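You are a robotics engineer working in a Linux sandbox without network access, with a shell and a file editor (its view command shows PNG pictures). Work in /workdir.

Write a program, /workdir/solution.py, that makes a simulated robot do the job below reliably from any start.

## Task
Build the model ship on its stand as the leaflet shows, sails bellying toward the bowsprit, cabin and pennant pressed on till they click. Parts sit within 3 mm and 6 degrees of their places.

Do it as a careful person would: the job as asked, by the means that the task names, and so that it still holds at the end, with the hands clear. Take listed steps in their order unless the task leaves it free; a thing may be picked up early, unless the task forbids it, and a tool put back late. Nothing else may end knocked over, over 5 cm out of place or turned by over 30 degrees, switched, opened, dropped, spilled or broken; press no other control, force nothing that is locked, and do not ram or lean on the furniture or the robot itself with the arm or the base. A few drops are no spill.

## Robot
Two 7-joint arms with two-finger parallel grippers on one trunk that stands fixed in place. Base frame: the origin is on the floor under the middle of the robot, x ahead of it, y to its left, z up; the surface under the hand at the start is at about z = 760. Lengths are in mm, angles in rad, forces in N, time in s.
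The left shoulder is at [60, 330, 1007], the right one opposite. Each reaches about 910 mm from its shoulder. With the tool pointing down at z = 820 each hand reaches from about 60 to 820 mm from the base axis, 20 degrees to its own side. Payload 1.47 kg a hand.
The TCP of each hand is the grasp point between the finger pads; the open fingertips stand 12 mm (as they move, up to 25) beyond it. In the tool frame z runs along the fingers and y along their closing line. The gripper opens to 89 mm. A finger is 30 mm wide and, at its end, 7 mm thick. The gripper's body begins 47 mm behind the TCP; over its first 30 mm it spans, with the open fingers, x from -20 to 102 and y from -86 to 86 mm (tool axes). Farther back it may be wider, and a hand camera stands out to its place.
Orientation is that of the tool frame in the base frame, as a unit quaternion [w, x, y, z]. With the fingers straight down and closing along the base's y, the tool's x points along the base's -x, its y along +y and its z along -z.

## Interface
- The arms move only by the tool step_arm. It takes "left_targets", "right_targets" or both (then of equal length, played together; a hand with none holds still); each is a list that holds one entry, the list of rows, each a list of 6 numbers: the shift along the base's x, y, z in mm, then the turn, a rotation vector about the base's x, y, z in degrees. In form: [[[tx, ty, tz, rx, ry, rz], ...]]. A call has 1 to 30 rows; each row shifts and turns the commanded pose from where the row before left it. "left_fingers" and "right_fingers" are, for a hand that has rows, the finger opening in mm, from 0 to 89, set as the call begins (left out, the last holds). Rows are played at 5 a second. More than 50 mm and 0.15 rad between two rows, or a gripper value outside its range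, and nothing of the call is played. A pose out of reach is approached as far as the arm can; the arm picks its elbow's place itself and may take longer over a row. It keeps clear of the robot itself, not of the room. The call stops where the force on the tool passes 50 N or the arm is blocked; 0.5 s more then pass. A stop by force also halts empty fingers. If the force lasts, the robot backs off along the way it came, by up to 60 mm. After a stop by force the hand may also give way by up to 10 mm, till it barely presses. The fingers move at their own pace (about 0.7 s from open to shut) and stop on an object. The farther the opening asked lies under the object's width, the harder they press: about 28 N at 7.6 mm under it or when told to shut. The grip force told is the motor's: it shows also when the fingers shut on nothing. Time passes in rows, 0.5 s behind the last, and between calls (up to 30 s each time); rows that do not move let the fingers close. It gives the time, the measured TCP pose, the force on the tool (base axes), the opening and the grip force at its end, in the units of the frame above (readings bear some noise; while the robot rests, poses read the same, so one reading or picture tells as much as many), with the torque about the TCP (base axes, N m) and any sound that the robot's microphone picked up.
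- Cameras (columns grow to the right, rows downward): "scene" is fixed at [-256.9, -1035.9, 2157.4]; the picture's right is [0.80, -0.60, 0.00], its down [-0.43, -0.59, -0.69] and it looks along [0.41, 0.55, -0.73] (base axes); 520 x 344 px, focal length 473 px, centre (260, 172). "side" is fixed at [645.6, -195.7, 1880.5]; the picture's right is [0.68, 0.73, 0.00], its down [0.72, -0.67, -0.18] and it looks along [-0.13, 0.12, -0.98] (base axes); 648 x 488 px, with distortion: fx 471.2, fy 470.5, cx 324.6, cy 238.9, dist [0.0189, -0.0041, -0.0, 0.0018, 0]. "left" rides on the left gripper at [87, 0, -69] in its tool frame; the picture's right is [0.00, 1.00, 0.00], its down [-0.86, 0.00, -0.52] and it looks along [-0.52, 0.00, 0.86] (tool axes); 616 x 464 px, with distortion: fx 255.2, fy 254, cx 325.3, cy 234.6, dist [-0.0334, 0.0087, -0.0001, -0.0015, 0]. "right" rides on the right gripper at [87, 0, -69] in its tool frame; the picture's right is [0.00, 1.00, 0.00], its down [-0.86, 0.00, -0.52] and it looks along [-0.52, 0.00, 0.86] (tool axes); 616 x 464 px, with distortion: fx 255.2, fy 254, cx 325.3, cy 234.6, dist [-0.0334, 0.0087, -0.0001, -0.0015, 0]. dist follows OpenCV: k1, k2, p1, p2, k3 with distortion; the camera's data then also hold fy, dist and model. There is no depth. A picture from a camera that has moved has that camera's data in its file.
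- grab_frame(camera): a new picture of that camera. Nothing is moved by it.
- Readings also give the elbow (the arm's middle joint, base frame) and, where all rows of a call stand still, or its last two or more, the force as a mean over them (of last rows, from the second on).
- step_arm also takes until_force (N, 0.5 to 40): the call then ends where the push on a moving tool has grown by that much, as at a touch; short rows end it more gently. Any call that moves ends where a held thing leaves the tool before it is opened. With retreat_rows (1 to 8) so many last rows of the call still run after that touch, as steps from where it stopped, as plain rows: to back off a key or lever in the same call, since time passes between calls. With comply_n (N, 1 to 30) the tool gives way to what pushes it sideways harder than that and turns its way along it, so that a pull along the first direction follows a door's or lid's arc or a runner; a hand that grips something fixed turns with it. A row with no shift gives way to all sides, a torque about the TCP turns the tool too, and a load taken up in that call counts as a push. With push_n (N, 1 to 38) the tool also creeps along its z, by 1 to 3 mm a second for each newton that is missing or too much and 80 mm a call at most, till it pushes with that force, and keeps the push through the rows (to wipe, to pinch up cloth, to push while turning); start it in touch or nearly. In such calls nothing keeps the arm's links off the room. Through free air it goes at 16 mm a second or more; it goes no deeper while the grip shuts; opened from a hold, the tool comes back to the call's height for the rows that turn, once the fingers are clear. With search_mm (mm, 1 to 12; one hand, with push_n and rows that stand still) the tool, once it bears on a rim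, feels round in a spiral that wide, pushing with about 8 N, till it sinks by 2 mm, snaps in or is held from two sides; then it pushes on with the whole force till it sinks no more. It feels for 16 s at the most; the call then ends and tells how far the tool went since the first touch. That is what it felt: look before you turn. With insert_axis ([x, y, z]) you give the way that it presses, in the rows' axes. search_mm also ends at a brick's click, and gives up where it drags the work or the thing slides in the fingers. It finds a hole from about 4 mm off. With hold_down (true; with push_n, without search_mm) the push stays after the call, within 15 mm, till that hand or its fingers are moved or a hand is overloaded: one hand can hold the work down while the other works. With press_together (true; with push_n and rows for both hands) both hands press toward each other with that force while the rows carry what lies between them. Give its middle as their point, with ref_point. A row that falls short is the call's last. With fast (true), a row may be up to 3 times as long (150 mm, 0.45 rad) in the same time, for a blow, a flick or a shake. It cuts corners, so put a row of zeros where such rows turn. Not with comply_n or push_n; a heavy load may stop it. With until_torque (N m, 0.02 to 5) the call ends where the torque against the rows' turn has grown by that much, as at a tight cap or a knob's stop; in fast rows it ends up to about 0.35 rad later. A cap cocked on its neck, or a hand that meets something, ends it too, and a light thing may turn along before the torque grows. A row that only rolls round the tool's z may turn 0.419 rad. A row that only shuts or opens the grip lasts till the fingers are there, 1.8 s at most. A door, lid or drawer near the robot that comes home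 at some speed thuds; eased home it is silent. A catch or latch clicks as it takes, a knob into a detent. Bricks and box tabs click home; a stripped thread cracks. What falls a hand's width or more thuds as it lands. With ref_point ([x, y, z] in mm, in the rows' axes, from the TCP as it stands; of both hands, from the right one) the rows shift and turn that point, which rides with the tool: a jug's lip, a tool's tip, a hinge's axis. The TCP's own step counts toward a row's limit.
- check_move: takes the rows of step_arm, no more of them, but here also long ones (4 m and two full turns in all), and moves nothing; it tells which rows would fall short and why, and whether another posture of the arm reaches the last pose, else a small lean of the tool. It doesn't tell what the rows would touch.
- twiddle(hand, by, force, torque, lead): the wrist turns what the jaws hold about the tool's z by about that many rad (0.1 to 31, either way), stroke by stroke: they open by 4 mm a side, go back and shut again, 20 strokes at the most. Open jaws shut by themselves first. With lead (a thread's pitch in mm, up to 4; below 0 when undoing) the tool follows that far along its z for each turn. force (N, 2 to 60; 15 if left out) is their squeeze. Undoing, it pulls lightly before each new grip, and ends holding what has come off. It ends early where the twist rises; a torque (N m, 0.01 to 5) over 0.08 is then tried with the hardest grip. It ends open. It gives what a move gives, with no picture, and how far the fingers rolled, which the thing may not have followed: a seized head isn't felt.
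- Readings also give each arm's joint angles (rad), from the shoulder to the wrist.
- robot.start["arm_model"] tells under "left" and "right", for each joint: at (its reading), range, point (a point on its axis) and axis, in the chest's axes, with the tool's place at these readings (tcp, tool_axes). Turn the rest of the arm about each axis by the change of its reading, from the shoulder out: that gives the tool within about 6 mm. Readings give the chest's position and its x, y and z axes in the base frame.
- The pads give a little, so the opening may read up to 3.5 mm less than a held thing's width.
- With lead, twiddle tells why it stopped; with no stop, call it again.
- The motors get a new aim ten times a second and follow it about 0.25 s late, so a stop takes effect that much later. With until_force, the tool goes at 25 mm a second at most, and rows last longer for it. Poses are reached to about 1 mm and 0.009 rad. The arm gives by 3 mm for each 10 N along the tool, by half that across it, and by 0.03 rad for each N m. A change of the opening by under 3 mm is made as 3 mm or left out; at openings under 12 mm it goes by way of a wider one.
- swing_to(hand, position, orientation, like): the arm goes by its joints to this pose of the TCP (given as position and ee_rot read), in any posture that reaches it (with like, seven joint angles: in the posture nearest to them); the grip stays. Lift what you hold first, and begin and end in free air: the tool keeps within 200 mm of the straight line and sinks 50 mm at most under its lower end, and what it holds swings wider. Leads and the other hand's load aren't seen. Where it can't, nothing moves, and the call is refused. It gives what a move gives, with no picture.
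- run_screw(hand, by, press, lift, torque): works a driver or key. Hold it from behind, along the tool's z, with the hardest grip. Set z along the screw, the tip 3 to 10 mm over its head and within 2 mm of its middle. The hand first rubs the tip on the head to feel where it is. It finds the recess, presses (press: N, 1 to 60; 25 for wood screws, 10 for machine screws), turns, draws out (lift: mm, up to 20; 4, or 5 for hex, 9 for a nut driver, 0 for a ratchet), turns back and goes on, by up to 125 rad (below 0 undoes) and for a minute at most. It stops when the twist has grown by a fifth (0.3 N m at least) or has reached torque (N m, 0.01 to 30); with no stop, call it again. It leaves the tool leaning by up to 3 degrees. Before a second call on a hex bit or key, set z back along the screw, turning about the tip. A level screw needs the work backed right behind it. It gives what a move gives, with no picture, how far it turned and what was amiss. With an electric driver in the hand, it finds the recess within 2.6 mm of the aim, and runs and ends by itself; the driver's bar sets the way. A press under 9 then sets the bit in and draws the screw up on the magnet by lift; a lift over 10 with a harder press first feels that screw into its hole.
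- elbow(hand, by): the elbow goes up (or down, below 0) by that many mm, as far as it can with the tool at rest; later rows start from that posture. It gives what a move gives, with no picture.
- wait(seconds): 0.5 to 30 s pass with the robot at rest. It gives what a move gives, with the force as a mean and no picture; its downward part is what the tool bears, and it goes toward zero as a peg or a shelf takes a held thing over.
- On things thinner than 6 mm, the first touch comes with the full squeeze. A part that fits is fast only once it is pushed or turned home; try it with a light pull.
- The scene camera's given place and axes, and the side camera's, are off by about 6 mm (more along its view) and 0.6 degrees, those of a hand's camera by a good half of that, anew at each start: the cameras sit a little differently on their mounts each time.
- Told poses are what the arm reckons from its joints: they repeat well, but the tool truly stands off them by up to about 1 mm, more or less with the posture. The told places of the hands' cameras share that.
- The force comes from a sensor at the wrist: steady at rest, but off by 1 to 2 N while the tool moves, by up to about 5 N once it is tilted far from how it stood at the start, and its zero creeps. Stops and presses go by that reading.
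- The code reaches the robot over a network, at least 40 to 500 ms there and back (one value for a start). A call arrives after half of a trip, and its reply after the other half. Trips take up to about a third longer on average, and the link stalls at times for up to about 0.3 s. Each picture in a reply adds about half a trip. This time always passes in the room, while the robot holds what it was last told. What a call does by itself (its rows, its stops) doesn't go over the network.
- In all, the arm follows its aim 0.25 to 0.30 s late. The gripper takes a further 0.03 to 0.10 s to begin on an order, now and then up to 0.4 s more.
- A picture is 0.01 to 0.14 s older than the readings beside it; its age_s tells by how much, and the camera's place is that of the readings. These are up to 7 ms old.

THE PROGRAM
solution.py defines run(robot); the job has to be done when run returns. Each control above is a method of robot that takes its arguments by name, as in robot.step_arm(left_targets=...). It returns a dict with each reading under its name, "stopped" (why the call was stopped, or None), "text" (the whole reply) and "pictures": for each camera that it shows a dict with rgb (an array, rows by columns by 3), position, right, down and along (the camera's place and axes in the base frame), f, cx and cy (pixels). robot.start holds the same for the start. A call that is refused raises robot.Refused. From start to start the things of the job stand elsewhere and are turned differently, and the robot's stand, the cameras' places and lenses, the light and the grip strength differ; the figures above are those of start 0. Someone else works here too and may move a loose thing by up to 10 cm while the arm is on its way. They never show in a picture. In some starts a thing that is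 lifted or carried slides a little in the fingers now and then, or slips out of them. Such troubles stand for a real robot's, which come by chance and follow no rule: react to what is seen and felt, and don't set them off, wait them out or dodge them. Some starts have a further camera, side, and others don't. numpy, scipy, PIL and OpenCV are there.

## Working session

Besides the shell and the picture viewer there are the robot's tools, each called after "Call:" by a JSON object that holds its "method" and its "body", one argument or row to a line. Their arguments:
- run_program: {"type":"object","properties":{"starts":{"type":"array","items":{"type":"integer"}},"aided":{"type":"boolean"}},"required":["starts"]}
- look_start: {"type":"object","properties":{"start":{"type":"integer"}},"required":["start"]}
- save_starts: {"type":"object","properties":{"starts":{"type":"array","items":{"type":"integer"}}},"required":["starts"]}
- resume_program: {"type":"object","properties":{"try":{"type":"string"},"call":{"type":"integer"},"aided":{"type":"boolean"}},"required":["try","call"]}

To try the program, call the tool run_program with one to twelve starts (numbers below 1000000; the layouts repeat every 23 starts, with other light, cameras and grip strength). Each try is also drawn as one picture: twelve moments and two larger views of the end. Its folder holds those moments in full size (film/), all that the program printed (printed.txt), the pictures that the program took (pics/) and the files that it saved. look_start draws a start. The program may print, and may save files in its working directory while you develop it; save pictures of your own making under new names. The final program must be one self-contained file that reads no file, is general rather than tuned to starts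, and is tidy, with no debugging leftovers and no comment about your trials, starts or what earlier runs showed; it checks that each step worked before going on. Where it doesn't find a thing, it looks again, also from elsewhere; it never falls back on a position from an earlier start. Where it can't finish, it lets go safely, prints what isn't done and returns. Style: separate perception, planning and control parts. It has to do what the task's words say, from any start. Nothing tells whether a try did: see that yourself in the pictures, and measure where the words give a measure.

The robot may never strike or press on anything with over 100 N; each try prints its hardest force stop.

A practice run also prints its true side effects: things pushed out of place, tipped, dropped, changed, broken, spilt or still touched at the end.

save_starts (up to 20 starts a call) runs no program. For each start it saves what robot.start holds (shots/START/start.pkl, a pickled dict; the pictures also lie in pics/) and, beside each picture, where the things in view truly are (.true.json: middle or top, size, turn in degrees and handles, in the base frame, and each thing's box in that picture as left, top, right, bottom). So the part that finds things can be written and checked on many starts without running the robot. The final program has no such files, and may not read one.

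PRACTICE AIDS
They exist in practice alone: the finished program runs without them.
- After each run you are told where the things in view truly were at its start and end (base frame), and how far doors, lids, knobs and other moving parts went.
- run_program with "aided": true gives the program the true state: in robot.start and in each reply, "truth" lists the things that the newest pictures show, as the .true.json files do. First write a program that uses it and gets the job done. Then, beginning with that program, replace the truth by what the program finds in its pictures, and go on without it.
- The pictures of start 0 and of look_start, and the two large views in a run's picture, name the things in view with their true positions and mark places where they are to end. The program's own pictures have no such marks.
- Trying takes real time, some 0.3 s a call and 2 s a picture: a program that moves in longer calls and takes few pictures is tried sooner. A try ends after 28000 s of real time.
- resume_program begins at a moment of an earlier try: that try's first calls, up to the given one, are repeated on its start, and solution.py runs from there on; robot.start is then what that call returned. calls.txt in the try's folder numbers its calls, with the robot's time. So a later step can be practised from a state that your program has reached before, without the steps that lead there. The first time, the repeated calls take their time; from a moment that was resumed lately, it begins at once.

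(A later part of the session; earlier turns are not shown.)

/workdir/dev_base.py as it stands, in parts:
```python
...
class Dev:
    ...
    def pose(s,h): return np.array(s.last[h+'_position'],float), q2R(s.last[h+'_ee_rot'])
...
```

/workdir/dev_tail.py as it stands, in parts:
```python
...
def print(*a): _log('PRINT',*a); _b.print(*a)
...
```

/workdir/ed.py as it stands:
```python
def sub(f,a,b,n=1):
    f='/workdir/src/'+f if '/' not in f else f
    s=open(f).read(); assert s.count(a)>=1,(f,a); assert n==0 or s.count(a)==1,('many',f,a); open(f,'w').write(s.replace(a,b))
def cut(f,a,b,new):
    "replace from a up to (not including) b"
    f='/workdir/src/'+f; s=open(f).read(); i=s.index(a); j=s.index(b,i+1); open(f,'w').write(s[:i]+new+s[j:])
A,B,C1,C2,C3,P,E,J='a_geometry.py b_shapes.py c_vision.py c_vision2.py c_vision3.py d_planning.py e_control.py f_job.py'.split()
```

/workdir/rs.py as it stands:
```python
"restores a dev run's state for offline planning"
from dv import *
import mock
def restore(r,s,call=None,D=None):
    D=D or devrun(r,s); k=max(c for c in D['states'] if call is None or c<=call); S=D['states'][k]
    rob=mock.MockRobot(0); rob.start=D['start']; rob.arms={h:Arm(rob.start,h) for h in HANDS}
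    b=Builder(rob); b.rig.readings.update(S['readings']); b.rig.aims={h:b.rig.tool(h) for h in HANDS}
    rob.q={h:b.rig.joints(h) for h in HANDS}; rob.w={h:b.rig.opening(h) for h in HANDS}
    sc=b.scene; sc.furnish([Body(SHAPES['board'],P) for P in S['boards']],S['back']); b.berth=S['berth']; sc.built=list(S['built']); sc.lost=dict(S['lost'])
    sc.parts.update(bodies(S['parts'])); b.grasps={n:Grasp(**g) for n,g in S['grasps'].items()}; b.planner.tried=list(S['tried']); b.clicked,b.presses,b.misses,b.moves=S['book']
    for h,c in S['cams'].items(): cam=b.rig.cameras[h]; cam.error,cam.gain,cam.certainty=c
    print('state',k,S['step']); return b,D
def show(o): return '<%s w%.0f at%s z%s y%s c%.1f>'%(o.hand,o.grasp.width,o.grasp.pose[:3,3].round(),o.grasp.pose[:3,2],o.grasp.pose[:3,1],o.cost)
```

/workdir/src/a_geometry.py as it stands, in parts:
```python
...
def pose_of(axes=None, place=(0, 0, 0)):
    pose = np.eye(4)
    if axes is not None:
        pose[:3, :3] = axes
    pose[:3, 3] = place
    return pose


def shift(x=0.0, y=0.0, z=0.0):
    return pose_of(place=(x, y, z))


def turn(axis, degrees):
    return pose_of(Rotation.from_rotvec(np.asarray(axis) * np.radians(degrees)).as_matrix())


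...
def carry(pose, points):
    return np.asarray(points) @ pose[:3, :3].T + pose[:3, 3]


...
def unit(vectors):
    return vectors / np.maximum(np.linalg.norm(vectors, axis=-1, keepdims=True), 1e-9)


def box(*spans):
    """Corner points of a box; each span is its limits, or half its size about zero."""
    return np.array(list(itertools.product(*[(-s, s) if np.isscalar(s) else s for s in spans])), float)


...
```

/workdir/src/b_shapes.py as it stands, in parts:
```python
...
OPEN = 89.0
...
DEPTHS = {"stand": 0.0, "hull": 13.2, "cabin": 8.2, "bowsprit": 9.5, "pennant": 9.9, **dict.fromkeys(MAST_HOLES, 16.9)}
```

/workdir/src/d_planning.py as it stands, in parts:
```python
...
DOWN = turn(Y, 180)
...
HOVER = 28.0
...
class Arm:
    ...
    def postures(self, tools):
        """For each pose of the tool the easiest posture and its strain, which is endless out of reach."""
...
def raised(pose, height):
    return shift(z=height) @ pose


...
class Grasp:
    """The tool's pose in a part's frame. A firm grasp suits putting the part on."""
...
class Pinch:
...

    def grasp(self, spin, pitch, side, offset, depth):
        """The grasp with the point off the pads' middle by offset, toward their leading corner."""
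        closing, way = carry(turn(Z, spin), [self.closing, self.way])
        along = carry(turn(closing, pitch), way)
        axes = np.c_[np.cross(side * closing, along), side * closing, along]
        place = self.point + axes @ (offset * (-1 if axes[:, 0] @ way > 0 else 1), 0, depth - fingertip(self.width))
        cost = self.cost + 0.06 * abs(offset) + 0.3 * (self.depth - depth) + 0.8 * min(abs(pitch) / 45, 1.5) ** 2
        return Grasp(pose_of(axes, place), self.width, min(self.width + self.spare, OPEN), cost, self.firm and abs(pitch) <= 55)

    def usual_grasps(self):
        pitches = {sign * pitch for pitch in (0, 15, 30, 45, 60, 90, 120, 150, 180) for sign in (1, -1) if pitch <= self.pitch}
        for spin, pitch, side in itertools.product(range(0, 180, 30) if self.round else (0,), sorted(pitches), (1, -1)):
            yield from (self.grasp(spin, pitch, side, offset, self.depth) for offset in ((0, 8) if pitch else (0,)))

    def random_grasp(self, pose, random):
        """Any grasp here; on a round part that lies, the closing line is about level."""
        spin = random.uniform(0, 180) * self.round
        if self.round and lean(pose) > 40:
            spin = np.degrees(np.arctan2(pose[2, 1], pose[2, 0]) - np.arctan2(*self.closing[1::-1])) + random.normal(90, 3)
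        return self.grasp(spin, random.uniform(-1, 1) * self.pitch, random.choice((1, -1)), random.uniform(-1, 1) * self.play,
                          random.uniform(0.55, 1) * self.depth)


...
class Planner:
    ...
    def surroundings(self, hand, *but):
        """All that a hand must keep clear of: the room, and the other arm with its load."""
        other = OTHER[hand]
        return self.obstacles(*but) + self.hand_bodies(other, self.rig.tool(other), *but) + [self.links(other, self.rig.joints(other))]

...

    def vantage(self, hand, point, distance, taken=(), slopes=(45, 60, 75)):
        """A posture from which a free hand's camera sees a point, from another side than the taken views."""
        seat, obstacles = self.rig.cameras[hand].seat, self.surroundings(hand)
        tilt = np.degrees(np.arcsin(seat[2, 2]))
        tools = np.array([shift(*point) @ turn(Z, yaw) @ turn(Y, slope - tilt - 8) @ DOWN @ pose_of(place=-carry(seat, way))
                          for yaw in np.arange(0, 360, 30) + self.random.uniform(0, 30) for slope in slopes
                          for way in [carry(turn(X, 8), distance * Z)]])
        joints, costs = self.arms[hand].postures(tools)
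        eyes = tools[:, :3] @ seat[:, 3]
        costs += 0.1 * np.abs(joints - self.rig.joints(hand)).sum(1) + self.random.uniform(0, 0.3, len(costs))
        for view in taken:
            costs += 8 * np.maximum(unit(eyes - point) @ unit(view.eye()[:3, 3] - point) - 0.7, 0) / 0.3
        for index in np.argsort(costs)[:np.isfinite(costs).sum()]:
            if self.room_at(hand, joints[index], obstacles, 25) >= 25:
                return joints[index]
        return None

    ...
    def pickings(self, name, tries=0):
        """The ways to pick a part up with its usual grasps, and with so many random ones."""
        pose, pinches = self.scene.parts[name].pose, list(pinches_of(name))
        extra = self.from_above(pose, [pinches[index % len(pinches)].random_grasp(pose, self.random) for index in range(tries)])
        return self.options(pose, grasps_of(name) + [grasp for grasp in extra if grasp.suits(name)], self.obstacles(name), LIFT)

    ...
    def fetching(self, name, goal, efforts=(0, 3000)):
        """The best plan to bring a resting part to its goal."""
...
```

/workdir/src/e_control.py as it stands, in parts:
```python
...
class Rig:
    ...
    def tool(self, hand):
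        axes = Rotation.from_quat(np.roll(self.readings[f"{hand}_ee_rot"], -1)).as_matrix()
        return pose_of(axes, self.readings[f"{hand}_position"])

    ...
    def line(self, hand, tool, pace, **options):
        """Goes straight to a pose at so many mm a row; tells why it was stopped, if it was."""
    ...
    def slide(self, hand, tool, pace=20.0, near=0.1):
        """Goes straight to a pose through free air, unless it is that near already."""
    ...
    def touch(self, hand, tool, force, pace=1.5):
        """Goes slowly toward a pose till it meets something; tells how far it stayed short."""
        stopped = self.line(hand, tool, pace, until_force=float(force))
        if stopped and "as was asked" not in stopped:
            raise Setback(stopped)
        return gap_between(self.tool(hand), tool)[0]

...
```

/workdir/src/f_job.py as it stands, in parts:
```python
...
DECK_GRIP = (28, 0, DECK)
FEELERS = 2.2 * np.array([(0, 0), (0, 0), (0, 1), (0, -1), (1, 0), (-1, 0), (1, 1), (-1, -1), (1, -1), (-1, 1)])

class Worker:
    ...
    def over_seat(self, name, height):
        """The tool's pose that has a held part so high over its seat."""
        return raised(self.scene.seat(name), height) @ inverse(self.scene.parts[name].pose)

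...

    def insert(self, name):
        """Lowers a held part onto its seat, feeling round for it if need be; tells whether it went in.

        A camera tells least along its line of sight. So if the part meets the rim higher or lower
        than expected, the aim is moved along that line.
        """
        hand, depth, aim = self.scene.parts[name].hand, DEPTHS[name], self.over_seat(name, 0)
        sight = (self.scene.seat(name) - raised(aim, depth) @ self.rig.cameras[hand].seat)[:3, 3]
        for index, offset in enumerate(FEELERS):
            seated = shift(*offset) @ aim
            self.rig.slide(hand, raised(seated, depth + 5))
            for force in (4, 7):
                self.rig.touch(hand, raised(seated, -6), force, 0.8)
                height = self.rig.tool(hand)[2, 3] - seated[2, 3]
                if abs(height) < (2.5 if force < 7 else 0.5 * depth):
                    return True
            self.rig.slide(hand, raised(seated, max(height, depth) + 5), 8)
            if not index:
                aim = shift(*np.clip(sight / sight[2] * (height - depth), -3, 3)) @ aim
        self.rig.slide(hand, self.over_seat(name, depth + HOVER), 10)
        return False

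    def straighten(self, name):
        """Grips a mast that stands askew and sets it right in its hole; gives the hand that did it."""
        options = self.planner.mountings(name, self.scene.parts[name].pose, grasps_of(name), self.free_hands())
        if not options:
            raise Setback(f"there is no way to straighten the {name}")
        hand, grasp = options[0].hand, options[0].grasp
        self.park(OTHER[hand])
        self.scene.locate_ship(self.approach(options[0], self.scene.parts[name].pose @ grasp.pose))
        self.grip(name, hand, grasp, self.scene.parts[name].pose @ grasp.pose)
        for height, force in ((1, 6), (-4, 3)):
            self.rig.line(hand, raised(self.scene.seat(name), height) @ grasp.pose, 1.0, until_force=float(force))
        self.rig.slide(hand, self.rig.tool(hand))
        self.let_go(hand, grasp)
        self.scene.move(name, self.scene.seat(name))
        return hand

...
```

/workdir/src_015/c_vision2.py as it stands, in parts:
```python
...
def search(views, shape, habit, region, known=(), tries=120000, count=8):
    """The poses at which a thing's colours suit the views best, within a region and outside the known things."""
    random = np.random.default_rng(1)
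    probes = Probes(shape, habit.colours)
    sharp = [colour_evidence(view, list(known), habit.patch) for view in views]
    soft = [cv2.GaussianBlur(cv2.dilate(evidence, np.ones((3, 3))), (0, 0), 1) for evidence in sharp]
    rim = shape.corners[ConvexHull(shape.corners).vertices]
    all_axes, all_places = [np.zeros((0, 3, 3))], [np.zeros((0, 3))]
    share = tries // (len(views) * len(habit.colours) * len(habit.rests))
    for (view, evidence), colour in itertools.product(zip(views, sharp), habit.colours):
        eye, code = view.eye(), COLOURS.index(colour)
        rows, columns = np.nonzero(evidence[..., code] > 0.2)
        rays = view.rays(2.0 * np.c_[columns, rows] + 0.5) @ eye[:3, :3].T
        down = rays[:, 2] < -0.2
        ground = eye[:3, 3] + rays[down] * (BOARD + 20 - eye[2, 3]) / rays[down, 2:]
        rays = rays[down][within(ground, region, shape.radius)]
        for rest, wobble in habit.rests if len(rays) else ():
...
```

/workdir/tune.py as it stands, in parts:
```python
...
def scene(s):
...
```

```bash
cd /workdir && export OMP_NUM_THREADS=1 OPENBLAS_NUM_THREADS=1; cat > e3.py <<'E'
from ed import *
cut(J,"    def insert(","    def straighten(",
'''    def lower(self, hand, seated, force):
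        """Lowers a hand till it meets something; tells how high it then is over a pose."""
        self.rig.touch(hand, raised(seated, -6), force, 0.8)
        return self.rig.tool(hand)[2, 3] - seated[2, 3]

    def insert(self, name):
        """Lowers a held part onto its seat, feeling round for it if need be; tells whether it went in.

        A camera tells least along its line of sight. So if the part meets the rim higher or lower than
        expected, the aim is moved along that line. The small pennant is first set on the rim on purpose.
        """
        hand, depth, aim = self.scene.parts[name].hand, DEPTHS[name], self.over_seat(name, 0)
        sight = (self.scene.seat(name) - raised(aim, depth) @ self.rig.cameras[hand].seat)[:3, 3]
        beside, doubt = (4.5, 7) if name == "pennant" else (0, 3)
        for index, offset in enumerate([beside * unit(np.cross(sight, Z)), *FEELERS]):
            seated = shift(*offset) @ aim
            self.rig.slide(hand, raised(seated, depth + 5))
            height = self.lower(hand, seated, 4)
            if (index or not beside) and (abs(height) < 2.5 or abs(height := self.lower(hand, seated, 7)) < depth / 2):
                return True
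            self.rig.slide(hand, raised(seated, max(height, depth) + 5), 8)
            if not index:
                aim = shift(*sight / sight[2] * np.clip(height - depth, -doubt, doubt)) @ aim
        self.rig.slide(hand, self.over_seat(name, depth + HOVER), 10)
        return False

''')
sub(J,"np.array([(0, 0), (0, 0), (0, 1),","np.array([(0, 0), (0, 1),")
sub(C2,"share = tries // (len(views) * len(habit.colours) * len(habit.rests))","share = tries // (max(len(views), 1) * len(habit.colours) * len(habit.rests))")
cut(P,"    def vantage(","        for view in taken:",
'''    def vantage(self, hand, point, distance, taken):
        """A posture from which a free hand's camera sees a point, from another side than the taken views."""
        seat, obstacles = self.rig.cameras[hand].seat, self.surroundings(hand)
        tilt = np.degrees(np.arcsin(seat[2, 2]))
        stands = box(np.arange(0, 360, 30) + self.random.uniform(0, 30), (45, 60, 75), (1, 1.3, 1.7))
        tools = np.array([shift(*point) @ turn(Z, yaw) @ turn(Y, slope - tilt - 8) @ DOWN
                          @ shift(*-carry(seat @ turn(X, 8), farther * distance * Z)) for yaw, slope, farther in stands])
        joints, costs = self.arms[hand].postures(tools)
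        eyes = tools[:, :3] @ seat[:, 3]
        costs += 0.1 * np.abs(joints - self.rig.joints(hand)).sum(1) + self.random.uniform(0, 0.3, len(costs)) + 8 * stands[:, 2]
''')
sub(P,"    def grasp(self, spin, pitch, side, offset, depth):","    def grasp(self, spin, pitch, side, offset, depth, spare):")
sub(P,'''        cost = self.cost + 0.06 * abs(offset) + 0.3 * (self.depth - depth) + 0.8 * min(abs(pitch) / 45, 1.5) ** 2
        return Grasp(pose_of(axes, place), self.width, min(self.width + self.spare, OPEN), cost, self.firm and abs(pitch) <= 55)''',
'''        cost = (self.cost + 0.06 * abs(offset) + 0.3 * (self.depth - depth) + 0.8 * min(abs(pitch) / 45, 1.5) ** 2
                + 3 * (1 - spare / self.spare))
        return Grasp(pose_of(axes, place), self.width, min(self.width + spare, OPEN), cost, self.firm and abs(pitch) <= 55)''')
sub(P,"self.grasp(spin, pitch, side, offset, self.depth) for","self.grasp(spin, pitch, side, offset, self.depth, self.spare) for")
sub(P,"random.uniform(0.55, 1) * self.depth)","random.uniform(0.55, 1) * self.depth, random.choice((self.spare, 6)))")
E
python3 e3.py; cat > t40.py <<'E'
from rs import *
b,D=restore('017',4,578)
for i in range(4):
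    t=time.time(); o=b.planner.pickings('pennant',3000); print(len(o),[(show(x),x.grasp.opening) for x in o[:2]],round(time.time()-t,1))
    t=time.time(); p=b.planner.fetching('pennant',b.scene.seat('pennant')); print('  ',p.cost,p.picking and show(p.picking),round(time.time()-t,1))
E
python3 t40.py
```

```text
state 578 lay_aside
2 [('<left w15 at[-7. 21. 13.] z[ 0.32 -0.94  0.11] y[ 0.95  0.32 -0.  ] c4.3>', np.float64(26.8)), ('<left w15 at[-8. 20. 16.] z[ 0.39 -0.92  0.01] y[-0.92 -0.39  0.  ] c5.8>', np.float64(20.8))] 0.8
   inf None 1.7
0 [] 0.3
   inf None 1.8
1 [('<left w15 at[-7. 20. 16.] z[ 0.33 -0.94  0.01] y[-0.94 -0.33  0.  ] c5.7>', np.float64(20.8))] 0.3
   inf None 1.8
2 [('<left w15 at[-7. 20. 17.] z[ 0.35 -0.94  0.05] y[-0.94 -0.35  0.  ] c5.6>', np.float64(20.8)), ('<left w15 at[-7. 21. 14.] z[ 0.3  -0.95  0.1 ] y[ 0.95  0.3  -0.  ] c5.9>', np.float64(20.8))] 0.4
   inf None 1.8
```

```bash
cd /workdir && wc -l src/*.py && ls && cat build.sh
```

```text
   224 src/a_geometry.py
   166 src/b_shapes.py
   302 src/c_vision.py
   162 src/c_vision2.py
   358 src/c_vision3.py
   639 src/d_planning.py
   114 src/e_control.py
   541 src/f_job.py
  2506 total
__pycache__
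build.sh
calib_sift.py
data.py
dev_base.py
dev_tail.py
dv.py
e1.py
e2.py
e3.py
ed.py
exp1.py
kin.py
label.py
label0.py
lg.sh
lib.py
m1.py
mkres.py
mkscene.py
mock.py
mount0.pkl
pal.py
pics
res.py
rs.py
runs
shots
solution.py
src
src_013
src_015
start0
t1.py
t10.py
t11.py
t12.py
t13.py
t14.py
t15.py
t16.py
t17.py
t18.py
t19.py
t2.py
t20.py
t21.py
t22.py
t23.py
t24.py
t25.py
t26.py
t27.py
t28.py
t29.py
t3.py
t30.py
t31.py
t32.py
t33.py
t34.py
t35.py
t36.py
t37.py
t38.py
t39.py
t4.py
t40.py
t5.py
t6.py
t7.py
t8.py
t9.py
tr.py
truth.py
tsurvey.py
tune.py
tune2.py
v
vw.py
#!/bin/bash
cd /workdir; cat src/*.py > solution.py; for f in "$@"; do cat $f >> solution.py; done; python3 -m py_compile solution.py && wc -l solution.py
```

```bash
cd /workdir && cat src/f_job.py
```

```text
SURVEY = {"left": ((470, 110, 1020), (610, 110, 1000), (610, 340, 1000), (470, 340, 1020)),
          "right": ((470, -130, 1020), (610, -130, 1000), (610, -420, 1000), (470, -420, 1020))}
ASIDE = (420, -380, 1040)
SHUT = 1.2
DECK_GRIP = (28, 0, DECK)
FEELERS = 2.2 * np.array([(0, 0), (0, 1), (0, -1), (1, 0), (-1, 0), (1, 1), (-1, -1), (1, -1), (-1, 1)])


class Worker:
    """The skills of the two hands: moving about, looking, taking, putting down and pressing."""

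    def __init__(self, robot):
        self.rig, self.scene = Rig(robot), Scene()
        self.planner = Planner(robot.start, self.scene, self.rig)
        self.grasps = {}

    # ---- moving about

    def go(self, hand, joints):
        """Takes an arm to a posture along a free path, in short swings."""
        arm = self.planner.arms[hand]
        entry = self.planner.way_out(hand, joints)
        self.rig.slide(hand, arm.tool_at(self.planner.way_out(hand, self.rig.joints(hand))), 15, near=3)
        for via in self.planner.path(hand, entry):
            start = self.rig.joints(hand)
            hops = int(np.abs((via - start) / ([0.9] * 6 + [2.0])).max()) + 1
            for posture in np.linspace(start, via, hops + 1)[1:]:
                self.hop(hand, posture)
        self.rig.slide(hand, arm.tool_at(joints), 15, near=3)
        self.check_load(hand)

    def hop(self, hand, joints):
        """Takes an arm straight by its joints to a posture; in rows along that way if the swing is refused."""
        arm, start = self.planner.arms[hand], self.rig.joints(hand)
        try:
            self.rig.swing(hand, arm.tool_at(joints), joints)
        except Refusal:
            for posture in np.linspace(start, joints, int(np.abs(joints - start) @ LEVERS / 200) + 2)[1:]:
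                self.rig.slide(hand, arm.tool_at(posture), 15)

    def go_to(self, hand, tool, like):
        """Takes a hand to a pose, in a posture like the given one."""
        self.go(hand, self.planner.arms[hand].solve(tool, like, rounds=10, ease=0)[0][0])

    def park(self, hand):
        joints = self.planner.parking(hand)
        if np.abs(joints - self.rig.joints(hand)).max() > 0.2:
            self.go(hand, joints)

    def open_wide(self, hand):
        """Opens empty fingers out of the camera's view, if there is room."""
        wide = Body(gripper(OPEN), self.rig.tool(hand))
        if self.rig.opening(hand) < OPEN - 2 and clearance([wide], self.planner.surroundings(hand), 5) >= 5:
            self.rig.fingers(hand, OPEN)

    def check_load(self, hand):
        name = self.scene.load(hand)
        if name and self.rig.opening(hand) < SHUT:
            self.scene.lose(name, carry(self.rig.tool(hand), self.scene.middle(name)))
            raise Setback(f"the {name} slipped out of the hand")

    def free_hands(self):
        return [hand for hand in HANDS if not self.scene.load(hand)]

    # ---- looking

    def survey(self):
        """Looks over the table with both hands, learns their cameras, and finds the things."""
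        views = []
        self.rig.line("right", shift(*ASIDE) @ DOWN, 45)
        for hand in HANDS:
            own = []
            for place in SURVEY[hand]:
                self.rig.line(hand, shift(*place) @ DOWN, 45)
                own.append(self.rig.view(hand))
            self.rig.aims[hand] = self.rig.tool(hand)
            self.rig.cameras[hand].balance(own)
            calibrate_on_fingers(self.rig.cameras[hand], own)
            views += own
        for name in self.scene.survey(views):
            with suppress(Setback):
                self.find(name)

    def glances(self, hand, aside=40):
        """Views from beside where a hand is, as far as there is room, and last one from there."""
        here, views = self.rig.aims[hand], []
        for tool in (here @ shift(y=aside), here @ shift(y=-aside), here @ shift(x=aside), backed(here, aside)):
            if len(views) < 2 and self.planner.can_slide(hand, tool, 10):
                self.rig.slide(hand, tool)
                views.append(self.rig.view(hand))
        self.rig.slide(hand, here)
        return views + [self.rig.view(hand)]

    def look_at(self, point, distance, count):
        """Views of a point from different sides, by the free hand that is nearer to it."""
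        views = []
        for hand in sorted(self.free_hands(), key=lambda hand: -SIDES[hand] * point[1])[:1]:
            if not self.scene.load(OTHER[hand]):
                self.park(OTHER[hand])
            for _ in range(count):
                self.open_wide(hand)
                joints = self.planner.vantage(hand, point, distance, views)
                if joints is not None:
                    self.go(hand, joints)
                    views.append(self.rig.view(hand))
        return views

    def spot(self, name, views, region):
        """Searches views for a part, and looks closely at the best guess unless it is sure. Tells whether it is found."""
        guess = self.scene.sight(name, views, region)
        if not guess.body or self.scene.accept(name, guess, SURE):
            return bool(guess.body)
        middle = carry(guess.body.pose, guess.body.shape.centre)
        views = self.look_at(middle, 150 + guess.body.shape.radius, 4)
        with self.scene.supposing({name: guess.body.pose}):
            sighting = self.scene.sight(name, views)
        return self.scene.accept(name, sighting)

    def find(self, name):
        """Looks for a part round where it was and, failing that, all over the table."""
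        x, y, _ = self.scene.middle(name)
        place = np.array([np.clip(x, self.scene.front + 30, self.scene.back), y, BOARD + 20])
        views = self.look_at(place, 290, 3)
        if self.spot(name, views, around(place, 220)):
            return
        middle = (self.scene.front + self.scene.back) / 2
        for y in self.scene.centre + np.arange(-540, 541, 180):
            views += self.look_at(np.array([middle, y, BOARD]), 300, 2)
        if not self.spot(name, views, WHOLE_TABLE):
            raise Setback(f"the {name} is nowhere to be seen")

    def find_ship(self):
        """Looks at the ship from several sides; gives the views."""
        ship = self.scene.ship()
        views = self.look_at(carry(ship.pose, ship.shape.centre), 290, 3)
        if not self.scene.locate_ship(views):
            raise Setback("the ship is not where it was")
        return views

    # ---- taking and putting down

    def approach(self, option, tool):
        """Brings a hand near the pose from which it grips; gives its views from there."""
        self.rig.fingers(option.hand, option.grasp.opening)
        self.go_to(option.hand, backed(tool, BACK_OFF), option.joints)
        self.open_wide(option.hand)
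        return self.glances(option.hand)

    def take(self, name, option):
        """Takes a part, from where it lies or from the other hand, unless a close look calls for a new plan."""
        hand, grasp, giver = option.hand, option.grasp, self.scene.parts[name].hand

        def part_pose():
            pose = self.scene.parts[name].pose
            return self.rig.tool(giver) @ pose if giver else pose

        planned = part_pose() @ grasp.pose
        self.planner.tried.append(planned)
        views = self.approach(option, planned)
        if giver:
            self.check_load(giver)
            self.scene.track(name, views)
        elif self.scene.locate(name, views):
            self.scene.review(name, views)
        else:
            self.scene.lose(name)
            raise Setback(f"the {name} is not where it was")
        pose = part_pose()
        if not close(planned, pose @ grasp.pose, 12, 15):
            self.planner.tried.pop()
            return
        if clearance(grasp.approach(pose), self.planner.surroundings(hand, name), 1) < 0:
            return
        self.grip(name, hand, grasp, pose @ grasp.pose)
        self.scene.parts[name] = Body(SHAPES[name], inverse(self.rig.tool(hand)) @ pose, hand)
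        self.grasps[hand] = replace(grasp, width=self.rig.opening(hand))
        if giver:
            self.let_go(giver, self.grasps[giver])
        else:
            self.rig.slide(hand, raised(pose @ grasp.pose, LIFT), 8)
        self.check_load(hand)
        self.scene.track(name, [self.rig.view(hand)])

    def grip(self, name, hand, grasp, tool):
        """Feels its way to the tool's pose and shuts the fingers on the part there."""
        self.rig.fingers(hand, grasp.opening)
        self.rig.slide(hand, backed(tool, BACK_OFF))
        arrived = self.rig.touch(hand, tool, 4, 2.5) < 3
        if arrived:
            self.rig.fingers(hand, 0)
        if not arrived or abs(self.rig.opening(hand) - grasp.width) > min(3.5, grasp.width - SHUT):
            self.let_go(hand, grasp)
            raise Setback(f"the fingers did not get hold of the {name}")

    def let_go(self, hand, grasp):
        """Opens the fingers and draws back as far as the arm can."""
        self.rig.fingers(hand, grasp.opening)
        with suppress(Setback):
            self.rig.slide(hand, backed(self.rig.tool(hand), BACK_OFF), 10)

    def release(self, name):
        """Leaves a held part where it is."""
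        hand, pose = self.scene.parts[name].hand, self.scene.parts[name].pose
        self.rig.slide(hand, self.rig.tool(hand))
        self.scene.parts[name] = Body(SHAPES[name], self.rig.tool(hand) @ pose)
        self.let_go(hand, self.grasps[hand])

    def holding(self, name):
        part = self.scene.parts[name]
        return Option(part.hand, replace(self.grasps[part.hand], pose=inverse(part.pose)), self.rig.joints(part.hand), 0.0)

    def set_down(self, name, option, pose):
        """Sets a held part down at a pose, and looks how it has come to lie."""
        hand = option.hand
        self.go_to(hand, raised(pose, HOVER) @ option.grasp.pose, option.joints)
        self.scene.track(name, [self.rig.view(hand)])
        tool = pose @ inverse(self.scene.parts[name].pose)
        self.rig.slide(hand, raised(tool, 12))
        self.rig.touch(hand, raised(tool, -10), 6 if name == "stand" else 2.5, 1.0)
        self.release(name)
        self.open_wide(hand)
        if not self.scene.locate(name, self.glances(hand)):
            self.scene.lose(name)
            raise Setback(f"the {name} is not where it was put")

    # ---- fitting and pressing

    def over_seat(self, name, height):
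        """The tool's pose that has a held part so high over its seat."""
        return raised(self.scene.seat(name), height) @ inverse(self.scene.parts[name].pose)

    def line_up(self, name, option):
        """Brings a held part just over its seat, unless a close look calls for a new plan."""
        hand, depth = option.hand, DEPTHS[name]
        for last in (False, True):
            planned = self.over_seat(name, depth + HOVER)
            self.go_to(hand, planned, option.joints)
            views = self.glances(hand, 55 if name == "hull" else 35)
            self.scene.track(name, views[-1:])
            if self.scene.locate_ship(views) or last:
                break
            self.park(hand)
            self.find_ship()
            self.park(OTHER[hand])
        self.scene.align(name, views)
        if not close(planned, self.over_seat(name, depth + HOVER), 12, 10):
            return False
        self.rig.slide(hand, self.over_seat(name, depth + 8))
        views[-1] = self.rig.view(hand)
        if not self.scene.track(name, views[-1:]):
            self.scene.align(name, views)
        return close(self.rig.aims[hand], self.over_seat(name, depth + 8), 12, 10)

    def lower(self, hand, seated, force):
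        """Lowers a hand till it meets something; tells how high it then is over a pose."""
        self.rig.touch(hand, raised(seated, -6), force, 0.8)
        return self.rig.tool(hand)[2, 3] - seated[2, 3]

    def insert(self, name):
        """Lowers a held part onto its seat, feeling round for it if need be; tells whether it went in.

        A camera tells least along its line of sight. So if the part meets the rim higher or lower than
        expected, the aim is moved along that line. The small pennant is first set on the rim on purpose.
        """
        hand, depth, aim = self.scene.parts[name].hand, DEPTHS[name], self.over_seat(name, 0)
        sight = (self.scene.seat(name) - raised(aim, depth) @ self.rig.cameras[hand].seat)[:3, 3]
        beside, doubt = (4.5, 7) if name == "pennant" else (0, 3)
        for index, offset in enumerate([beside * unit(np.cross(sight, Z)), *FEELERS]):
            seated = shift(*offset) @ aim
            self.rig.slide(hand, raised(seated, depth + 5))
            height = self.lower(hand, seated, 4)
            if (index or not beside) and (abs(height) < 2.5 or abs(height := self.lower(hand, seated, 7)) < depth / 2):
                return True
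            self.rig.slide(hand, raised(seated, max(height, depth) + 5), 8)
            if not index:
                aim = shift(*sight / sight[2] * np.clip(height - depth, -doubt, doubt)) @ aim
        self.rig.slide(hand, self.over_seat(name, depth + HOVER), 10)
        return False

    def straighten(self, name):
        """Grips a mast that stands askew and sets it right in its hole; gives the hand that did it."""
        options = self.planner.mountings(name, self.scene.parts[name].pose, grasps_of(name), self.free_hands())
        if not options:
            raise Setback(f"there is no way to straighten the {name}")
        hand, grasp = options[0].hand, options[0].grasp
        self.park(OTHER[hand])
        self.scene.locate_ship(self.approach(options[0], self.scene.parts[name].pose @ grasp.pose))
        self.grip(name, hand, grasp, self.scene.parts[name].pose @ grasp.pose)
        for height, force in ((1, 6), (-4, 3)):
            self.rig.line(hand, raised(self.scene.seat(name), height) @ grasp.pose, 1.0, until_force=float(force))
        self.rig.slide(hand, self.rig.tool(hand))
        self.let_go(hand, grasp)
        self.scene.move(name, self.scene.seat(name))
        return hand

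    def poke(self, hand, name, point):
        """Sets a hand's shut fingertips on a point of a part; gives the force that it read before."""
        options = self.planner.pokings(hand, name, point)
        if not options:
            raise Setback(f"there is no way to press on the {name}")
        tool = self.scene.parts[name].pose @ options[0].grasp.pose
        self.rig.fingers(hand, 0)
        self.go_to(hand, raised(tool, 30), options[0].joints)
        self.rig.slide(hand, raised(tool, 5), 10)
        free = self.rig.force(hand)
        if self.rig.touch(hand, raised(tool, -8), 2.5, 1.0) < 1.5:
            raise Setback(f"the fingertips did not meet the {name}")
        return free

    def press_home(self, name, hand, force):
        """Presses on a part's top till it clicks. For the cabin the other hand holds the hull down on its stand."""
        pokes = [(hand, name, (0, 0, SHAPES[name].corners[:, 2].max()), force)]
        if name == "cabin":
            pokes.append((OTHER[hand], "hull", DECK_GRIP, 0.55 * force))
        frees = {presser: self.poke(presser, part, point) for presser, part, point, _ in pokes}
        starts = {presser: self.rig.tool(presser) for presser in frees}
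        for presser, _, _, push in reversed(pokes):
            self.rig.press(presser, push, starts[presser][2, 3] - 6, frees[presser], 1.5 if presser == hand else 2.5)
        for presser, start in starts.items():
            self.rig.slide(presser, raised(start, 30), 8)
        self.park(OTHER[hand])
        self.rig.slide(hand, backed(self.rig.tool(hand), 40))


# ======================================================================================
# The job
# ======================================================================================

PATIENCE = 25
# The pushes with which a part that should click is pressed, one after the other.
PUSHES = {"cabin": (32, 36, 40), "pennant": (18, 26)}


class Builder(Worker):
    """Carries out the leaflet's steps, checking each, and takes up again where one went wrong."""

    def __init__(self, robot):
        super().__init__(robot)
        self.clicked, self.presses, self.misses, self.moves, self.mends = set(), Counter(), Counter(), Counter(), Counter()
        self.berth = None

    # ---- getting parts into the right hand

    def lay_aside(self, name):
        """Moves a part to a free spot."""
        for _ in range(4):
            if not self.scene.parts[name].hand:
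                picking = self.planner.relay(name, self.berth)
                self.park(OTHER[picking.hand])
                self.take(name, picking)
        if not self.scene.parts[name].hand:
            raise Setback(f"the {name} could not be picked up")
        held = self.holding(name)
        way = self.planner.layby(name, held, self.berth)
        self.park(OTHER[held.hand])
        self.set_down(name, *way)

    def bring(self, name, goal):
        """Gets a part into a hand that can put it at its goal; gives how that hand does it."""
        for _ in range(10):
            part = self.scene.parts[name]
            if part.hand:
                held = self.holding(name)
                ways = [(option, end) for end in goals_of(name, goal)
                        for option in self.planner.mountings(name, end, [held.grasp], [held.hand])]
                if ways:
                    option, end = min(ways, key=lambda way: way[0].cost)
                    part.pose = part.pose @ inverse(end) @ goal
                    self.park(OTHER[held.hand])
                    return replace(option, grasp=self.holding(name).grasp)
                meeting = self.planner.handover(name, goal, [held]).meeting
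                if meeting:
                    self.park(OTHER[held.hand])
                    self.go(held.hand, meeting.joints)
                    self.take(name, meeting.taking)
                else:
                    self.lay_aside(name)
            elif covers := self.planner.covers(name):
                self.lay_aside(covers[0])
            elif picking := self.planner.fetching(name, goal).picking:
                self.park(OTHER[picking.hand])
                self.take(name, picking)
            else:
                self.unblock(name, goal)
        raise Setback(f"the {name} could not be brought")

    def unblock(self, name, goal):
        """For a part that cannot be brought from where it lies: looks again, then moves it or its neighbour."""
        self.find(name)
        if self.planner.fetching(name, goal).picking:
            return
        gaps = {other: gap(self.scene.parts[name], self.scene.parts[other], 80) for other in self.scene.loose(name)}
        if self.planner.pickings(name, 3000) or min(gaps.values(), default=80) >= 80:
            self.lay_aside(name)
        else:
            self.lay_aside(min(gaps, key=gaps.get))

    def clear_for(self, name):
        """With both hands free: moves other parts that are in the ship's way, or that it would block."""
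        if len(self.free_hands()) == 2:
            for other in dict.fromkeys(self.planner.intruders(self.berth) + self.planner.cornered(self.berth)):
                if other != name and self.moves[other] < 2:
                    self.moves[other] += 1
                    self.lay_aside(other)

    # ---- the steps

    def place_stand(self):
        """Sets the stand where both arms can work on it, and clears the room that the ship needs."""
        self.berth = self.planner.berth()
        self.clear_for("stand")
        self.set_down("stand", self.bring("stand", self.berth), self.berth)
        if not close(self.berth, self.scene.parts["stand"].pose, 25, 10) or lean(self.scene.parts["stand"].pose) > 2:
            raise Setback("the stand does not stand as it was put")
        self.scene.built.append("stand")

    def put_on(self, name):
        """Fits a part onto the ship; after a miss with a second look, after two with a new grasp."""
        self.berth = self.scene.parts["stand"].pose
        self.clear_for(name)
        if self.misses[name] % 3 == 2:
            self.misses[name] += 1
            self.lay_aside(name)
            self.inspect()
        option = self.bring(name, self.scene.seat(name))
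        hand, clicks = option.hand, self.rig.clicks
        if not self.line_up(name, option) or any(map(self.crooked, self.scene.built)):
            raise Setback(f"the {name} or the ship has shifted")
        free = self.rig.force(hand)
        if not self.insert(name):
            self.misses[name] += 1
            raise Setback(f"the {name} did not go in")
        if name == "pennant" and self.rig.clicks == clicks:
            self.rig.press(hand, PUSHES[name][0], self.rig.tool(hand)[2, 3] - 7, free, 1.0)
        self.scene.built.append(name)
        self.clicked = self.clicked | {name} if self.rig.clicks > clicks else self.clicked - {name}
        self.presses[name] = 0
        self.release(name)
        self.check(name, hand)

    def make_fast(self, name):
        """Presses a part that has not clicked yet."""
        hand, clicks = "left" if name == "cabin" else "right", self.rig.clicks
        self.presses[name] += 1
        self.park(OTHER[hand])
        try:
            self.press_home(name, hand, PUSHES[name][self.presses[name] - 1])
        finally:
            self.clicked |= {name} if self.rig.clicks > clicks else set()
        self.check(name, hand)

    def crooked(self, name):
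        return self.scene.askew(name) and self.mends[name] < 3

    def check(self, name, hand):
        self.open_wide(hand)
        views = self.glances(hand)
        self.scene.locate_ship(views)
        self.confirm(name, views)

    def confirm(self, name, views):
        """Makes sure that a part sits on its seat, with more views if these leave doubt; if not, it is to be fitted anew."""
        if self.scene.judge(name, views):
            return
        views = self.look_at(self.scene.middle(name), 200, 3)
        self.scene.locate_ship(views)
        seated = self.scene.judge(name, views)
        if seated is None:
            self.scene.lose(name)
        elif not seated:
            self.scene.unbuild(name)
        if not seated:
            raise Setback(f"the {name} does not sit in its place")

    def inspect(self):
        views = self.find_ship()
        for name in self.scene.built[1:]:
            self.confirm(name, views)

    def advance(self):
        """Does the next thing that is due; tells whether the ship is finished."""
        for name in ORDER:
            if name not in self.scene.parts:
                self.find(name)
            elif name not in self.scene.built:
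                self.put_on(name) if name in BASES else self.place_stand()
            elif name in PUSHES and name not in self.clicked and self.presses[name] < len(PUSHES[name]):
                self.make_fast(name)
            elif self.crooked(name):
                self.mends[name] += 1
                self.check(name, self.straighten(name))
            else:
                continue
            return False
        self.inspect()
        return not any(map(self.crooked, ORDER))

    def recover(self):
        """After a setback: finds out what the hands still hold, and keeps only the part that is due."""
        self.rig.call("wait", seconds=1.0)
        for hand in HANDS:
            with suppress(Setback):
                self.check_load(hand)
        due = next((name for name in ORDER if name not in self.scene.built), None)
        for name in [self.scene.load(hand) for hand in HANDS]:
            if name not in (None, due):
                self.lay_aside(name)

    def finish(self):
        """Puts down what is still held, clears the hands and tells what is not done."""
        for hand in HANDS:
            with suppress(Setback):
                if self.scene.load(hand):
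                    self.lay_aside(self.scene.load(hand))
        for hand in HANDS * 2:
            with suppress(Setback):
                self.park(hand)
        undone = [f"the {name} is not fitted" for name in ORDER if name not in self.scene.built]
        undone += [f"the {name} did not click" for name in PUSHES if name in self.scene.built and name not in self.clicked]
        print("Not done: " + "; ".join(undone) + "." if undone else "The ship is built.")

    def build(self):
        self.survey()
        setbacks, troubled = 0, False
        while setbacks < PATIENCE:
            try:
                if troubled:
                    self.recover()
                troubled = False
                if self.advance():
                    break
            except Setback as setback:
                print(f"Setback: {setback}.")
                setbacks, troubled = setbacks + 1, True
        self.finish()


def run(robot):
    Builder(robot).build()
```

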